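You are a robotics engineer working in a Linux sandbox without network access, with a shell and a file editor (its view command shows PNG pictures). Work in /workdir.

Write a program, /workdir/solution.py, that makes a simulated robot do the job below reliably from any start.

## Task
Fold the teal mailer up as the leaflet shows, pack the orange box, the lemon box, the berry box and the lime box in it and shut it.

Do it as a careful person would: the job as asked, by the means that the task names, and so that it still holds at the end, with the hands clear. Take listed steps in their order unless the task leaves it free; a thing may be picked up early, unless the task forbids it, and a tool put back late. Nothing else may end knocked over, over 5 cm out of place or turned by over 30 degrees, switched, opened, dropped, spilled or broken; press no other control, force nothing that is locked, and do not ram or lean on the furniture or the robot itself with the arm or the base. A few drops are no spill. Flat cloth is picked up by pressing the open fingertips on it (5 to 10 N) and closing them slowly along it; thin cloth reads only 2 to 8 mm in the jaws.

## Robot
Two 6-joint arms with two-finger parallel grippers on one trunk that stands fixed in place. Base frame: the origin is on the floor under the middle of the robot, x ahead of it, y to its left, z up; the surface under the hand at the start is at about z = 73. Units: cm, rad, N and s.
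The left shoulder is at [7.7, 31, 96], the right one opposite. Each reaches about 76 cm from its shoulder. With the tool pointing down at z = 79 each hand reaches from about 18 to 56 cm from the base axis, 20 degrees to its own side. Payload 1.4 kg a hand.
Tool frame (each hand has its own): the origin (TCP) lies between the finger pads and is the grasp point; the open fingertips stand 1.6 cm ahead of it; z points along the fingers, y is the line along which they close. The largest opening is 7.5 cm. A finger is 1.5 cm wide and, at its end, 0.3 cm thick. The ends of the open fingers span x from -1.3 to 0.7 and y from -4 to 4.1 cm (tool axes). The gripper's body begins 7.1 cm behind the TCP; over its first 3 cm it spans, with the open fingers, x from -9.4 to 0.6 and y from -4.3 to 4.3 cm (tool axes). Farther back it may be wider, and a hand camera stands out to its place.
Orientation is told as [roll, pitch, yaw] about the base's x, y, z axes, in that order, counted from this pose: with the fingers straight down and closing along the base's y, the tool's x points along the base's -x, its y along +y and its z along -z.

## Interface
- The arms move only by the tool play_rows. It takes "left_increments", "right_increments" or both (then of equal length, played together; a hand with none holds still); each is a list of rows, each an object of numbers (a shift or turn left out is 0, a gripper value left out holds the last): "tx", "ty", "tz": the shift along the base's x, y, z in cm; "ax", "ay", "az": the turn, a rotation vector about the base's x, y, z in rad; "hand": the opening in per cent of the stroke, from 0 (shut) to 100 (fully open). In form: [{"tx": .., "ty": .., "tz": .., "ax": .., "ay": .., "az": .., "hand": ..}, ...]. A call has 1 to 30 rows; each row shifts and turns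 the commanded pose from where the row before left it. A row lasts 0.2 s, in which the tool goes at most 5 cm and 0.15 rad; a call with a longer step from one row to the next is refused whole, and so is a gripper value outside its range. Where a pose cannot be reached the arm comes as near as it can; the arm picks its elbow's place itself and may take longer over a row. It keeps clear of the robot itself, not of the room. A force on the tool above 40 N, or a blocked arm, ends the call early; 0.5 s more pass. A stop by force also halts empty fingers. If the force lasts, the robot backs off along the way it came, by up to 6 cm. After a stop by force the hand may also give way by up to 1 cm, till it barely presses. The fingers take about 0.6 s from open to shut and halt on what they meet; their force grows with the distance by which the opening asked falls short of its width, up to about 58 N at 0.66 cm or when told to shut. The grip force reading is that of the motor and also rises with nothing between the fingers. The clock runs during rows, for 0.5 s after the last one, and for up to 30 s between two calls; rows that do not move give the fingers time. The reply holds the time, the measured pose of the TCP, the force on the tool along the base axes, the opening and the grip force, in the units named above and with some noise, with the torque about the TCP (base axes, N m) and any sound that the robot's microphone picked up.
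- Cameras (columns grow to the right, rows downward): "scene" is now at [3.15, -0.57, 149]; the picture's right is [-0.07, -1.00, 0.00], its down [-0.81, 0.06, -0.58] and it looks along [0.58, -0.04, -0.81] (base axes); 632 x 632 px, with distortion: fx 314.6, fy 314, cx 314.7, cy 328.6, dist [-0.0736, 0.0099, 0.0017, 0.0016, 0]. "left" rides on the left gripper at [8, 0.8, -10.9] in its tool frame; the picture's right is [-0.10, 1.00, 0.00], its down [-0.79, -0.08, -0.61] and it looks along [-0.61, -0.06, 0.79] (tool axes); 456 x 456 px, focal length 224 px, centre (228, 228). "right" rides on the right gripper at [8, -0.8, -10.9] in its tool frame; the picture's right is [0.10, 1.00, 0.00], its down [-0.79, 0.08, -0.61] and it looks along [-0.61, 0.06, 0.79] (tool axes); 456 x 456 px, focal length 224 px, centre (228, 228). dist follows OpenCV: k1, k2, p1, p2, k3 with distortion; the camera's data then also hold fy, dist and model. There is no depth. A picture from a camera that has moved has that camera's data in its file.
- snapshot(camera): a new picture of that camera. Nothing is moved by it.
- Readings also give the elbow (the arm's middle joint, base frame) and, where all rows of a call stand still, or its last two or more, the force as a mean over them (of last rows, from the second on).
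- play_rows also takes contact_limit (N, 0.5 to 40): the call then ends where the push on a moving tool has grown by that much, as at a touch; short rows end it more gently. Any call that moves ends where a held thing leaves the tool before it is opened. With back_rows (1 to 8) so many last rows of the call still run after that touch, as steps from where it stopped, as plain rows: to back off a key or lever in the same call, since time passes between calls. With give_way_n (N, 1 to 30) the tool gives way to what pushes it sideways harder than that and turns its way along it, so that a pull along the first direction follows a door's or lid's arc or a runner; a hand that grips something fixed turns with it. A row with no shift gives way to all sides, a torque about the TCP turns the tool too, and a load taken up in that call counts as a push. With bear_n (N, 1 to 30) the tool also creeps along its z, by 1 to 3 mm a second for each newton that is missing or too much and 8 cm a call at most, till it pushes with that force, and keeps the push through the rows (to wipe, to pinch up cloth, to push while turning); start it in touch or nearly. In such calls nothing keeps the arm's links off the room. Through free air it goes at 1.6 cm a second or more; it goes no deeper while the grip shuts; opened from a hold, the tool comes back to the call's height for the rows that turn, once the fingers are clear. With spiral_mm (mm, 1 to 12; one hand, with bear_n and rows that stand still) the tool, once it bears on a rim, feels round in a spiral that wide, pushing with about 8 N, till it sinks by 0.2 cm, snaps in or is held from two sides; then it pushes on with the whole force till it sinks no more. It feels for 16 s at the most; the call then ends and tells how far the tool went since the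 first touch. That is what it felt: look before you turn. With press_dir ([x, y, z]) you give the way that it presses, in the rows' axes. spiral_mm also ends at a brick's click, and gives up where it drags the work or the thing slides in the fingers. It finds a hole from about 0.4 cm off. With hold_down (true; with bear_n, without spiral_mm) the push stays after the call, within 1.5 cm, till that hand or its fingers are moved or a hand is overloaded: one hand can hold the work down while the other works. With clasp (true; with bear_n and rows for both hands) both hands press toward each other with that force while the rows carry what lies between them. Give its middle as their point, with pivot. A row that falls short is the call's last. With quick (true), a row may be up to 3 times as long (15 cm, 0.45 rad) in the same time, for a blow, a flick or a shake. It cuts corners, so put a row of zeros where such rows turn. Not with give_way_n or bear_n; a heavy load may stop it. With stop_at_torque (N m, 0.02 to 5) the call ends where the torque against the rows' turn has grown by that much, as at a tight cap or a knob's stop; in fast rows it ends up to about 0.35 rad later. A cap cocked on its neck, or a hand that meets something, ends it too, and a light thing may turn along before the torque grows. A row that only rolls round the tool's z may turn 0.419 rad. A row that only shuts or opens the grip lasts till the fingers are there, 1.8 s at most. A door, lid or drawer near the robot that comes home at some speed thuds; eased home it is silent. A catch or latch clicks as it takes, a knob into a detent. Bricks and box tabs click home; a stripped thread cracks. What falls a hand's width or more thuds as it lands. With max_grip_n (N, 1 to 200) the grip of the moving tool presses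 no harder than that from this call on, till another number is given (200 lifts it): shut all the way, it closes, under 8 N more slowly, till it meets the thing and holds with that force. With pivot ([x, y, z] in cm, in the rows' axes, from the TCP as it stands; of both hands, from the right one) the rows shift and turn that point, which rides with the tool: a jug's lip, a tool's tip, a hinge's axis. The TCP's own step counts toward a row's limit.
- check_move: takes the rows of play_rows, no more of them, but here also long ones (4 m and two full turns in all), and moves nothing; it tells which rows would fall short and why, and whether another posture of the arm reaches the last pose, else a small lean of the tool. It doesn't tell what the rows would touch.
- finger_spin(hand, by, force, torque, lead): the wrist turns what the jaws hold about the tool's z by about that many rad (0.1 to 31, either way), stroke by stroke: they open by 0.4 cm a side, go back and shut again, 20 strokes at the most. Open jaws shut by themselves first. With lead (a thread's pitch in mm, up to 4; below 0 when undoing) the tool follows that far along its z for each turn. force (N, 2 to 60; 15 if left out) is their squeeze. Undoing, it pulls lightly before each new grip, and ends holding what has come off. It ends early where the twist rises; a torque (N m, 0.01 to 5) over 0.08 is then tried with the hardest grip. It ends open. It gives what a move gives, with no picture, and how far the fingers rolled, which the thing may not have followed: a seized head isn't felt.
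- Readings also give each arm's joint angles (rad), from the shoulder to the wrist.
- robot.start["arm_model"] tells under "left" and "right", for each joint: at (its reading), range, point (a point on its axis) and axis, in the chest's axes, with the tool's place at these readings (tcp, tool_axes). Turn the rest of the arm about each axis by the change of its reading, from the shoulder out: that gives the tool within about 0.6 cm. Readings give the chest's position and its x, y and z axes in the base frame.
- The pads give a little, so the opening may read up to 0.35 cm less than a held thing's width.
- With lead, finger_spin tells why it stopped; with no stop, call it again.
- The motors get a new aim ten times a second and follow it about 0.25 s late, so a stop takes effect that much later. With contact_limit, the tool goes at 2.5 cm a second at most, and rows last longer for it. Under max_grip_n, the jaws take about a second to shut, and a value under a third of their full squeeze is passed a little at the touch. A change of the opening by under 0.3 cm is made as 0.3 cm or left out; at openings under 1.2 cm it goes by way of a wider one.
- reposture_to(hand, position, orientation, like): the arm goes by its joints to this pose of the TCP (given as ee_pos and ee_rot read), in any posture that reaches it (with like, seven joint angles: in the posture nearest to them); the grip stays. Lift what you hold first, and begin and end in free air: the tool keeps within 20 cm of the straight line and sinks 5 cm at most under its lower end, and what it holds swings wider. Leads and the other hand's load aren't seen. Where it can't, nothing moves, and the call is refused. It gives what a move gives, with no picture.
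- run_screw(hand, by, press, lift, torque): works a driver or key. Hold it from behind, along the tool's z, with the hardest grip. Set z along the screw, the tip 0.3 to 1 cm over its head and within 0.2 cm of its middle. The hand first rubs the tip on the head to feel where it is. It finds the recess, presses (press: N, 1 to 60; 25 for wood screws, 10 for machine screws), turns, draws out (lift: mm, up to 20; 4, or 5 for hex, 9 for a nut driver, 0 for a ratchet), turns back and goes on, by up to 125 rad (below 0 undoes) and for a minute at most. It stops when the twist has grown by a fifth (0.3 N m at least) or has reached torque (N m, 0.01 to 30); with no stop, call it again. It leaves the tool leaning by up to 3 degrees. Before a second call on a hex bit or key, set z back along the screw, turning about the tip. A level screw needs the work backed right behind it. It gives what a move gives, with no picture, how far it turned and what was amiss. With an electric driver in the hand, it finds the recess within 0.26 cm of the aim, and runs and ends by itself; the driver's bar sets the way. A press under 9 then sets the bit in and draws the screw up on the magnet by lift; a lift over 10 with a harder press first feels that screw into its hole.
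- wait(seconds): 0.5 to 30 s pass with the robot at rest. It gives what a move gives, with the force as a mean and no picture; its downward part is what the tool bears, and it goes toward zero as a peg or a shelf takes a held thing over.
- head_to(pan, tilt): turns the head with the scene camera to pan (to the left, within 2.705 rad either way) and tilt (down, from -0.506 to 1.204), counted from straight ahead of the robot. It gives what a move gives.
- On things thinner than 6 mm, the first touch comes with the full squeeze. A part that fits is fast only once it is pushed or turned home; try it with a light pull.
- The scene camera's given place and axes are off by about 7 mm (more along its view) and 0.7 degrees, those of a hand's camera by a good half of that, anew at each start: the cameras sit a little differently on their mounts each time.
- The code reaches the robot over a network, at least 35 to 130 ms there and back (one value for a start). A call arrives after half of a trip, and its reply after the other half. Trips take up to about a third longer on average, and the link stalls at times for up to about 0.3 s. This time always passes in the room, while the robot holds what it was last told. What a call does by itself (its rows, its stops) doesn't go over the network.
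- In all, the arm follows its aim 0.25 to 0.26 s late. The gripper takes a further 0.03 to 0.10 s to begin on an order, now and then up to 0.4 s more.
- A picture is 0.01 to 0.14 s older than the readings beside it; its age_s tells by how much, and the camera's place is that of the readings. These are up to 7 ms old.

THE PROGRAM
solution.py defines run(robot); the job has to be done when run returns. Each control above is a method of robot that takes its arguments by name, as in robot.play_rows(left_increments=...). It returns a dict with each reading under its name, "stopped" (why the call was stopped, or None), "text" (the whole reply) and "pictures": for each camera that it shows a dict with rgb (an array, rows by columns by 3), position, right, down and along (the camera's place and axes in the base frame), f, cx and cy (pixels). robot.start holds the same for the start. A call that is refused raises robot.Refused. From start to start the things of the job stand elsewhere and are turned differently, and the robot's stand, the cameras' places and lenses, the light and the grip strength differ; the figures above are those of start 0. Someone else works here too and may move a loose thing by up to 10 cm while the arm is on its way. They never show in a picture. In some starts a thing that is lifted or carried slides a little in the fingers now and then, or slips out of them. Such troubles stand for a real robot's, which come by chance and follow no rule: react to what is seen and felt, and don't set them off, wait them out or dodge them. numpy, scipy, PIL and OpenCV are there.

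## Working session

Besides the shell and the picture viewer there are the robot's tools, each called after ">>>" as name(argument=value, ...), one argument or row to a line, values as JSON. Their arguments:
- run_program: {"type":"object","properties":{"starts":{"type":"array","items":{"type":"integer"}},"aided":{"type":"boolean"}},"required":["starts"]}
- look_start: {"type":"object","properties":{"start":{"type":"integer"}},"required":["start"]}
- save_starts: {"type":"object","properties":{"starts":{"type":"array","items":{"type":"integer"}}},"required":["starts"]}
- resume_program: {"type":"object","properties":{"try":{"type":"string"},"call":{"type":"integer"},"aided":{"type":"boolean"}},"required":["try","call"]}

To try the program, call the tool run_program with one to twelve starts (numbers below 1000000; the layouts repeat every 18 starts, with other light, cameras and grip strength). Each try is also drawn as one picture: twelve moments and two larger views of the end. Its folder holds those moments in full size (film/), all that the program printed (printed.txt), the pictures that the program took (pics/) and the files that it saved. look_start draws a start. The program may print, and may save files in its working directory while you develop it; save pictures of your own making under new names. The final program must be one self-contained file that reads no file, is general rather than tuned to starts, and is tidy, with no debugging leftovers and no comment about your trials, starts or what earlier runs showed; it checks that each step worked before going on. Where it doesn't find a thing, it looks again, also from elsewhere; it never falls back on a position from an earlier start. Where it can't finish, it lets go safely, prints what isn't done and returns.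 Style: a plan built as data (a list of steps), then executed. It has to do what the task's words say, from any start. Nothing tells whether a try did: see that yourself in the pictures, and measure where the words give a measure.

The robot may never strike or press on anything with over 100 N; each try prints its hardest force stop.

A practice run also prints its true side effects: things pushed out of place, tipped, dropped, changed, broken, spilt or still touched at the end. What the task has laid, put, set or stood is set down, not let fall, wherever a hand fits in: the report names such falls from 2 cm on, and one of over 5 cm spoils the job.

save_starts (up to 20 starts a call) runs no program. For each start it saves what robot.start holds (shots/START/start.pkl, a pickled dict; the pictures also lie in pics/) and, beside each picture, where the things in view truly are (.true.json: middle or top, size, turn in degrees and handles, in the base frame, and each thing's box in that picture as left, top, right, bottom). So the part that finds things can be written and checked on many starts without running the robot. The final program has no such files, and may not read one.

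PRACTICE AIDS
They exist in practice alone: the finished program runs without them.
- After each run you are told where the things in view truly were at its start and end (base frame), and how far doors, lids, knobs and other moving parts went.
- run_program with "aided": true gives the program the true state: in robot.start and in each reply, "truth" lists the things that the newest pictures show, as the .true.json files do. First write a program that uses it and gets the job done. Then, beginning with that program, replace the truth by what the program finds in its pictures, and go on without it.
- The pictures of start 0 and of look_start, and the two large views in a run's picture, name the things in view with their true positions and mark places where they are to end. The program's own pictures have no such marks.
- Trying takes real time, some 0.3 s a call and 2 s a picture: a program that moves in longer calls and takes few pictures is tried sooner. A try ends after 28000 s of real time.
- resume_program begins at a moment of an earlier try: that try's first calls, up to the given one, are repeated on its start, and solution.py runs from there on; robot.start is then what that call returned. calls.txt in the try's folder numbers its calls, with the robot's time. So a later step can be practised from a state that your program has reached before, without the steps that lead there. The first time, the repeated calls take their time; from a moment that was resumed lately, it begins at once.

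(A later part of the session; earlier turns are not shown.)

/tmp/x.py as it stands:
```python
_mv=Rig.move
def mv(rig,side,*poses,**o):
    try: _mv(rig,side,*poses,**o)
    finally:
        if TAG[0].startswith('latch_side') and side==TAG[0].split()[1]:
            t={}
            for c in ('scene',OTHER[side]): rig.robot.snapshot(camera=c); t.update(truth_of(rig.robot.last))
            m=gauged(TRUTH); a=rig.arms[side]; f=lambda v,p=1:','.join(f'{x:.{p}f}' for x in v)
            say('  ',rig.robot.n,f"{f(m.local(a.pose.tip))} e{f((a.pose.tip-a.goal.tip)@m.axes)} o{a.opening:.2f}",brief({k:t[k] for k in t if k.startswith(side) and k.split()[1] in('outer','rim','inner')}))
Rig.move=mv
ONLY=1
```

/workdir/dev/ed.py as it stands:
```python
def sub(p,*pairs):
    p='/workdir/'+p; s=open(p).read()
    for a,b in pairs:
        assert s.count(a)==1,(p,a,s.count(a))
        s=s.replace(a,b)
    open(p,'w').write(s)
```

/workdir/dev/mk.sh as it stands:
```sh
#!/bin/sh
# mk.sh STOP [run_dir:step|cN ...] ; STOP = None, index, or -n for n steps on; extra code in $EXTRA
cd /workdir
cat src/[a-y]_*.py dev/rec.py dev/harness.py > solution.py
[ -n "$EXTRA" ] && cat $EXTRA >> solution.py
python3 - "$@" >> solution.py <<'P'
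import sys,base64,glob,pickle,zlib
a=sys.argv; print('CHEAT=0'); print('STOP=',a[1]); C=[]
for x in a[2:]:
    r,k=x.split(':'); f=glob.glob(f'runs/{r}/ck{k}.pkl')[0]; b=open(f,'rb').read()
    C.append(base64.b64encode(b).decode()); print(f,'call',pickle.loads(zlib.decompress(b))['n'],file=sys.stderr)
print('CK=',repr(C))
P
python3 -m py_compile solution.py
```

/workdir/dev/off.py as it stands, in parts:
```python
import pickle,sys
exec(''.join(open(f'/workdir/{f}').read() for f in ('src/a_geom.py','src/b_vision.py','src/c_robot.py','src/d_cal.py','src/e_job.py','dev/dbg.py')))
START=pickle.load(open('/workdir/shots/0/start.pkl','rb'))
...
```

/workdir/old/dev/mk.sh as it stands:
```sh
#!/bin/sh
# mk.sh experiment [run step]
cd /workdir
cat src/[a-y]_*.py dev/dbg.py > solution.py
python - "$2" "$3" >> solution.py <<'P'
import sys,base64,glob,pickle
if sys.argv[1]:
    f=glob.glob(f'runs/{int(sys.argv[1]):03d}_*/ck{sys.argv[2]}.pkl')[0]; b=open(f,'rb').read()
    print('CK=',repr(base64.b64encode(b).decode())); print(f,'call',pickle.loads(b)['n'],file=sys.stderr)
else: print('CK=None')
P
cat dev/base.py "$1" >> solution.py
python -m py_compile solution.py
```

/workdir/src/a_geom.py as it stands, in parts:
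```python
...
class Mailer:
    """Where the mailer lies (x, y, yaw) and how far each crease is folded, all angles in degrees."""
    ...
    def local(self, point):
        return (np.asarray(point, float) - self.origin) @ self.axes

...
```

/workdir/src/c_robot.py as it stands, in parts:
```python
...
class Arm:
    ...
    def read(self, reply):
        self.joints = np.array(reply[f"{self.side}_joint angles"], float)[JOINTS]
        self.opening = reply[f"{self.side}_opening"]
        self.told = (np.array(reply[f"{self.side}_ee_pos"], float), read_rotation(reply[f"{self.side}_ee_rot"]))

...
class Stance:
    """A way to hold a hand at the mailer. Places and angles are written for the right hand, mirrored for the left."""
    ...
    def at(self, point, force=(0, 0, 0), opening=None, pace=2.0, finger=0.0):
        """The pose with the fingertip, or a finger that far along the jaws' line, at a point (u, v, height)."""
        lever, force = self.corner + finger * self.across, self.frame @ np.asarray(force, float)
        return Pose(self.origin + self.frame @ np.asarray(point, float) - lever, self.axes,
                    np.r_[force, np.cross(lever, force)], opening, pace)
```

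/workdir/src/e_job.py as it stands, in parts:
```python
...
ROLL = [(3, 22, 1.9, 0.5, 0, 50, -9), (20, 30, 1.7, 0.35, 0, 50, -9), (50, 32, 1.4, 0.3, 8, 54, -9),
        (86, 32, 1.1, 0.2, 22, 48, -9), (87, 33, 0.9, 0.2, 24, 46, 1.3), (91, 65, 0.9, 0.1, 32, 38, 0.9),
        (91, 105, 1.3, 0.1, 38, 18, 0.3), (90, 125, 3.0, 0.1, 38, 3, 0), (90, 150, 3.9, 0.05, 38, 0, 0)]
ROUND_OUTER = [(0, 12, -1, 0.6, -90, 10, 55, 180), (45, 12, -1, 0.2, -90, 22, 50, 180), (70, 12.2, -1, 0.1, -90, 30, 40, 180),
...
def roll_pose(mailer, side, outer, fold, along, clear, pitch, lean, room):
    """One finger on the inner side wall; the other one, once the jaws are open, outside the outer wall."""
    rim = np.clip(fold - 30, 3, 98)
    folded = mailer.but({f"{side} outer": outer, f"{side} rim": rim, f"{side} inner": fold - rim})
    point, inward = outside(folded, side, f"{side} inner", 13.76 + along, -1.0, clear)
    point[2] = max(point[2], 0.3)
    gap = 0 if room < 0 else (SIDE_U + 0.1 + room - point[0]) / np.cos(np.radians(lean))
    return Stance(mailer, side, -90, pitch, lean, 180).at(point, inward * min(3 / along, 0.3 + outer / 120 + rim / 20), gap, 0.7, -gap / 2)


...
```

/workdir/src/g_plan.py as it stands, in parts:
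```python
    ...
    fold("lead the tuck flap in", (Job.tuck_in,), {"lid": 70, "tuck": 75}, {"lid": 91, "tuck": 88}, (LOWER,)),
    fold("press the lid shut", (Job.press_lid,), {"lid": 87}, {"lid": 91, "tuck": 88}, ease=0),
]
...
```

>>> resume_program(
  try="156_start50",
  call=428,
  aided=true,
)

```text
start 50: the program ran to its end; ended at 983 s after 126 calls; force stops 0; side effects: none; picture: runs/160_start50/film.png
truly, at the start (base frame, cm): teal mailer middle [32.0, 9.6, 73.1], turned -52.0 degrees; orange box middle [37.8, 31.5, 74.0], turned 98.0 degrees; teal mailer inside top [32.3, 9.8, 73.2], turned -52.0 degrees; lemon box middle [40.1, -31.8, 73.9], turned -134.0 degrees; berry box middle [56.4, 33.3, 73.9], turned 43.0 degrees; lime box middle [56.9, -20.8, 73.9], turned 138.0 degrees; teal mailer left back ear middle [31.4, 22.0, 73.1], turned to 0.0 degrees (shut 90.0, open 0.0); teal mailer back wall middle [37.8, 14.2, 73.1], turned to -0.0 degrees (shut 90.0, open 0.0); teal mailer left lid wing middle [37.9, 26.0, 73.1], turned to -0.0 degrees (shut 90.0, open 0.0); teal mailer left outer wall middle [25.3, 18.1, 73.1], turned to 0.0 degrees (shut 90.0, open 0.0); teal mailer left wall top middle [23.6, 20.3, 73.1], turned to 0.0 degrees (shut 90.0, open 0.0); teal mailer lid middle [43.5, 18.6, 73.1], turned to -0.0 degrees (shut 90.0, open 0.0); teal mailer left inner wall middle [22.0, 22.4, 73.1], turned to 0.0 degrees (shut 90.0, open 0.0); teal mailer left front ear middle [20.0, 13.1, 73.1], turned to -0.0 degrees (shut 90.0, open 0.0); teal mailer tuck flap middle [49.0, 22.9, 73.1], turned to 0.0 degrees (shut 90.0, open 0.0); teal mailer front wall middle [26.2, 5.1, 73.1], turned to -0.0 degrees (shut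 90.0, open 0.0)
truly, at the end (base frame, cm): teal mailer middle [42.2, 0.8, 73.1], turned -86.0 degrees; orange box middle [36.5, 34.7, 73.9], turned -180.0 degrees; teal mailer inside top [42.6, 0.8, 73.2], turned -86.0 degrees; lemon box middle [40.1, -31.8, 73.9], turned -134.0 degrees; berry box middle [56.4, 33.3, 73.9], turned 43.0 degrees; lime box middle [51.7, -26.2, 73.9], turned -179.0 degrees; cracked liner middle [44.5, -44.0, 81.7], turned 90.0 degrees; flask cup middle [42.5, -60.0, 89.6], turned -90.0 degrees; flask casing middle [42.5, -60.0, 80.5], turned -90.0 degrees; mill crank middle [44.0, 55.3, 76.1], turned -90.0 degrees; domed thumb nut middle [50.0, 52.0, 75.0], turned 90.0 degrees; ring burr middle [38.5, 63.5, 74.3], turned -120.0 degrees; parts board middle [50.0, 55.0, 74.1], turned -90.0 degrees; setting wheel middle [50.0, 58.3, 74.4], turned 90.0 degrees; teal mailer left wall top middle [41.4, 12.1, 77.3], turned to 33.6 degrees (shut 90.0, open 0.0); mill spindle middle [56.0, 58.5, 80.0], turned 90.0 degrees
truly, parts that move: teal mailer left back ear turns from 90 (shut) to 0 (open) degrees: 0 at the start, 0 to 90 on the way, 86 at the end; teal mailer back wall turns from 90 (shut) to 0 (open) degrees: -0 at the start, -0 to 88.6 on the way, 88.6 at the end; teal mailer left lid wing turns from 90 (shut) to 0 (open) degrees: -0 at the start, -0 to 0.2 on the way, 0.2 at the end; teal mailer left outer wall turns from 90 (shut) to 0 (open) degrees: 0 at the start, 0 to 90.5 on the way, 51.9 at the end; teal mailer left wall top turns from 90 (shut) to 0 (open) degrees: 0 at the start, -0.1 to 60.7 on the way, 33.6 at the end; teal mailer lid turns from 90 (shut) to 0 (open) degrees: -0 at the start, -0 to 0.4 on the way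, 0.3 at the end; teal mailer left inner wall turns from 90 (shut) to 0 (open) degrees: 0 at the start, 0 to 130.5 on the way, 75.9 at the end; teal mailer left front ear turns from 90 (shut) to 0 (open) degrees: -0 at the start, -0 to 91.6 on the way, 89 at the end
FAILED 14 could not roll the left side over and latch it
c 554 cpu 6 {}
```

```bash
cd /workdir && cat runs/$(ls runs | tail -1)/log.txt | cut -c1-160 | head -24
```

```text
== 14 c429
[c429 t871] latch_side left
   444 -17.0,-1.6,0.4 e-0.0,-0.3,0.1 o0.00 li=25 lr=2
   447 -14.8,-1.6,3.3 e-0.1,-0.2,0.2 o0.00 li=37 lr=8 lo=16
   450 -12.2,-1.2,6.0 e0.0,-0.3,0.3 o0.00 li=37 lr=8 lo=46
   453 -8.3,-1.2,7.1 e0.1,-0.4,0.4 o0.00 li=35 lr=7 lo=80
   456 -8.8,-1.1,6.5 e0.3,-0.3,0.7 o2.00 li=34 lr=6 lo=82
   459 -8.3,-1.2,5.6 e0.0,-0.4,0.3 o2.61 lr=10 li=40 lo=90
   462 -7.8,-1.3,5.2 e-0.2,-0.4,0.3 o2.32 lr=32 li=62 lo=90
   465 -6.9,-0.7,4.0 e-0.1,0.1,0.3 o3.02 lr=36 li=89 lo=90
   468 -7.0,-0.7,2.5 e0.0,0.1,0.4 o2.44 li=118 lo=88 lr=32
   471 -7.2,-0.1,0.3 e-0.0,-0.6,-0.2 o2.44 lo=90 li=128 lr=29
   474 -7.1,-0.1,1.0 e0.1,-0.5,-0.3 o2.46 li=130 lo=90 lr=26
   480 -8.0,0.5,1.4 e-0.1,0.1,0.1 o0.55 li=127 lo=90 lr=52
   483 -7.9,0.5,1.4 e-0.0,0.1,0.1 o0.58 li=126 lo=90 lr=54
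   486 -8.5,-0.2,0.4 e-0.6,-0.6,-0.9 o0.61 lo=90 li=123 lr=57
   489 -7.0,0.9,1.3 e0.3,0.5,0.5 o2.41 li=115 lo=89 lr=43
   492 -7.0,0.9,1.8 e0.1,0.5,0.5 o2.41 li=114 lo=89 lr=41
   498 -8.0,0.5,1.2 e-0.1,0.0,-0.1 o0.55 lo=90 li=127 lr=52
   501 -8.0,0.3,1.2 e-0.1,-0.0,-0.1 o0.58 lo=90 li=125 lr=54
     STOP 502 stopped in row 7 (left hand): the arm was blocked; the comma ([41.08, 9.44, 73.93], [1.2, -0.6, 0.5], 0.61)
   505 -8.0,0.0,0.3 e0.0,0.0,0.0 o0.61 lo=90 li=124 lr=55
   508 -7.0,0.2,0.8 e0.1,-0.2,0.0 o2.44 li=116 lo=89 lr=43
   511 -7.0,0.0,1.1 e-0.0,-0.3,-0.2 o2.44 li=117 lo=89 lr=41
```

```bash
cd /workdir && cat > /tmp/e.py <<'E'
exec(open('/workdir/dev/ed.py').read())
sub('src/e_job.py',('''(86, 32, 1.1, 0.2, 22, 48, -9), (87, 33, 0.9, 0.2, 24, 46, 1.3), (91, 65, 0.9, 0.1, 32, 38, 0.9),
        (91, 105, 1.3, 0.1, 38, 18, 0.3)''','''(86, 32, 1.0, 0.2, 22, 48, -9), (87, 33, 0.7, 0.2, 24, 46, 1.3), (91, 65, 0.8, 0.1, 32, 38, 0.9),
        (91, 105, 1.1, 0.1, 38, 18, 0.3)'''),
('''    return Stance(mailer, side, -90, pitch, lean, 180).at(point, inward * min(3 / along, 0.3 + outer / 120 + rim / 20), gap, 0.7, -gap / 2)''',
'''    push = min(3 / along, 0.3 + outer / 120 + rim / 15) * (inward + np.cross([0, 1, 0], inward) * (60 < fold < 110))
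    return Stance(mailer, side, -90, pitch, lean, 180).at(point, push, gap, 0.7, -gap / 2)'''))
E
python3 /tmp/e.py; python3 - <<'E'
exec(open('/workdir/dev/lab.py').read())
m=Mailer(dict(x=41,y=0,yaw=-90))
for k in ROLL:
    p=roll_pose(m,'right',*k); print(k[:3],m.local(p.tip).round(1),(p.force[:3]@m.axes).round(1))
E
sed -i 's/^ONLY=1/ONLY=1\n_ls=Job.roll_side\ndef ls(j,s):\n    _ls(j,s); raise SystemExit\n/' /tmp/x.py;  EXTRA=/tmp/x.py sh dev/mk.sh -1 156_start50:c428
```

```text
(3, 22, 1.9) [15.7 -1.   0.7] [-0.2 -0.   0.5]
(20, 30, 1.7) [14.8 -1.   3.1] [-0.5 -0.   0.4]
(50, 32, 1.4) [12.3 -0.6  5.7] [-0.9 -0.   0.1]
(86, 32, 1.0) [ 8.5 -0.5  6.7] [-1.1  0.  -0.6]
(87, 33, 0.7) [ 9.2 -0.5  5.7] [-1.1 -0.  -0.6]
(91, 65, 0.8) [ 8.4 -0.5  5.3] [-4.5  0.  -1.7]
(91, 105, 1.1) [ 7.8 -0.6  5. ] [-1.9 -0.  -3.4]
(90, 125, 3.0) [ 6.9 -0.6  3.7] [ 0.6  0.  -0.8]
(90, 150, 3.9) [ 7.1 -0.6  2. ] [ 0.7 -0.  -0.4]runs/156_start50/ckc428.pkl call 428
```

>>> resume_program(
  try="156_start50",
  call=428,
  aided=true,
)

```text
start 50: the program ran to its end; ended at 942 s after 71 calls; force stops 0; side effects: none; picture: runs/161_start50/film.png
truly, at the start (base frame, cm): teal mailer middle [32.0, 9.6, 73.1], turned -52.0 degrees; orange box middle [37.8, 31.5, 74.0], turned 98.0 degrees; teal mailer inside top [32.3, 9.8, 73.2], turned -52.0 degrees; lemon box middle [40.1, -31.8, 73.9], turned -134.0 degrees; berry box middle [56.4, 33.3, 73.9], turned 43.0 degrees; lime box middle [56.9, -20.8, 73.9], turned 138.0 degrees; teal mailer left back ear middle [31.4, 22.0, 73.1], turned to 0.0 degrees (shut 90.0, open 0.0); teal mailer back wall middle [37.8, 14.2, 73.1], turned to -0.0 degrees (shut 90.0, open 0.0); teal mailer left lid wing middle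 [37.9, 26.0, 73.1], turned to -0.0 degrees (shut 90.0, open 0.0); teal mailer left outer wall middle [25.3, 18.1, 73.1], turned to 0.0 degrees (shut 90.0, open 0.0); teal mailer left wall top middle [23.6, 20.3, 73.1], turned to 0.0 degrees (shut 90.0, open 0.0); teal mailer lid middle [43.5, 18.6, 73.1], turned to -0.0 degrees (shut 90.0, open 0.0); teal mailer left inner wall middle [22.0, 22.4, 73.1], turned to 0.0 degrees (shut 90.0, open 0.0); teal mailer left front ear middle [20.0, 13.1, 73.1], turned to -0.0 degrees (shut 90.0, open 0.0); teal mailer tuck flap middle [49.0, 22.9, 73.1], turned to 0.0 degrees (shut 90.0, open 0.0); teal mailer front wall middle [26.2, 5.1, 73.1], turned to -0.0 degrees (shut 90.0, open 0.0)
truly, at the end (base frame, cm): teal mailer middle [42.0, 0.5, 73.1], turned -87.0 degrees; orange box middle [36.5, 34.7, 73.9], turned -180.0 degrees; teal mailer inside top [42.4, 0.6, 73.2], turned -87.0 degrees; lemon box middle [40.1, -31.8, 73.9], turned -134.0 degrees; berry box middle [56.4, 33.3, 73.9], turned 43.0 degrees; lime box middle [51.7, -26.2, 73.9], turned -179.0 degrees; cracked liner middle [44.5, -44.0, 81.7], turned 90.0 degrees; flask cup middle [42.5, -60.0, 89.6], turned -90.0 degrees; flask casing middle [42.5, -60.0, 80.5], turned -90.0 degrees; mill crank middle [44.0, 55.3, 76.1], turned -90.0 degrees; domed thumb nut middle [50.0, 52.0, 75.0], turned 90.0 degrees; ring burr middle [38.5, 63.5, 74.3], turned -120.0 degrees; parts board middle [50.0, 55.0, 74.1], turned -90.0 degrees; setting wheel middle [50.0, 58.3, 74.4], turned 90.0 degrees; mill spindle middle [56.0, 58.5, 80.0], turned 90.0 degrees; teal mailer left lid wing middle [46.5, 10.1, 83.0], turned to 0.2 degrees (shut 90.0, open 0.0)
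truly, parts that move: teal mailer left back ear turns from 90 (shut) to 0 (open) degrees: 0 at the start, 0 to 90.2 on the way, 89.4 at the end; teal mailer back wall turns from 90 (shut) to 0 (open) degrees: -0 at the start, -0 to 89.2 on the way, 89.2 at the end; teal mailer left lid wing turns from 90 (shut) to 0 (open) degrees: -0 at the start, -0 to 0.2 on the way, 0.2 at the end; teal mailer left outer wall turns from 90 (shut) to 0 (open) degrees: 0 at the start, 0 to 90.6 on the way, 89.5 at the end; teal mailer left wall top turns from 90 (shut) to 0 (open) degrees: 0 at the start, -0.1 to 102.3 on the way, 95 at the end; teal mailer lid turns from 90 (shut) to 0 (open) degrees: -0 at the start, -0 to 0.4 on the way, 0.3 at the end; teal mailer left inner wall turns from 90 (shut) to 0 (open) degrees: 0 at the start, 0 to 107.6 on the way, 84.2 at the end; teal mailer left front ear turns from 90 (shut) to 0 (open) degrees: -0 at the start, -0 to 91.6 on the way, 89.4 at the end
DONE 15
c 499 cpu 5 {}
```

```bash
cd /workdir && cat runs/$(ls runs | tail -1)/log.txt | cut -c1-160 | head -24
```

```text
== 14 c429
[c429 t871] latch_side left
   444 -17.0,-1.5,0.2 e-0.1,-0.2,-0.1 o0.00 li=24
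   447 -14.7,-1.6,3.1 e-0.0,-0.3,0.1 o0.00 li=39 lr=9 lo=15
   450 -12.3,-1.2,5.7 e-0.1,-0.4,0.0 o0.00 li=36 lr=8 lo=45
   453 -8.3,-1.1,6.9 e0.1,-0.4,0.2 o0.00 li=33 lr=7 lo=82
   456 -8.7,-1.0,6.3 e0.4,-0.3,0.5 o1.91 li=32 lr=5 lo=84
   459 -7.8,-1.2,5.6 e0.6,-0.5,0.3 o2.49 lr=15 li=44 lo=90
   462 -7.2,-1.4,5.1 e0.5,-0.5,0.1 o2.20 lr=47 li=46 lo=90
   465 -6.9,-0.9,3.7 e-0.1,-0.0,-0.0 o2.90 lr=81 li=49 lo=86
   468 -7.0,-0.8,2.1 e0.0,0.0,0.1 o2.52 li=50 lo=89 lr=100
   471 -7.2,0.0,0.3 e0.1,-0.4,-0.3 o2.52 li=57 lo=90 lr=102
   474 -7.0,0.1,1.0 e0.2,-0.3,-0.3 o2.52 li=55 lo=90 lr=101
   480 -8.0,0.7,1.6 e-0.0,0.3,0.3 o0.58 li=108 lo=90 lr=73
   483 -8.0,0.6,1.6 e-0.0,0.2,0.3 o0.64 li=108 lo=90 lr=73
     heard 484 click
   486 -8.5,-0.3,-0.0 e-0.6,-0.7,-1.3 o0.64 li=84 lo=90 lr=96
   489 -7.8,0.4,0.5 e-0.6,-0.0,-0.3 o2.44 lo=90 li=84 lr=95
   492 -8.1,-3.7,8.7 e-0.2,0.2,-0.1 o2.44 lr=95 lo=90 li=84
     -> front=94 back=88 lid=4 tuck=-3 lfe=92 lbe=92 lo=86 lr=88 li=88 lw=-2 rfe=90 rbe=90 ro=90 rr=90 ri=90 x=42.9 y=0.6 yaw=-87 ERR lr-7
```

```bash
cd /workdir && sed -i 's/{"lid": 91, "tuck": 88}, ease=0)/{"lid": 91, "tuck": 88}, ease=1)/' src/g_plan.py && sh dev/mk.sh None && mkdir -p bak/src_161 && cp src/* bak/src_161/
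```

```text
(no output)
```

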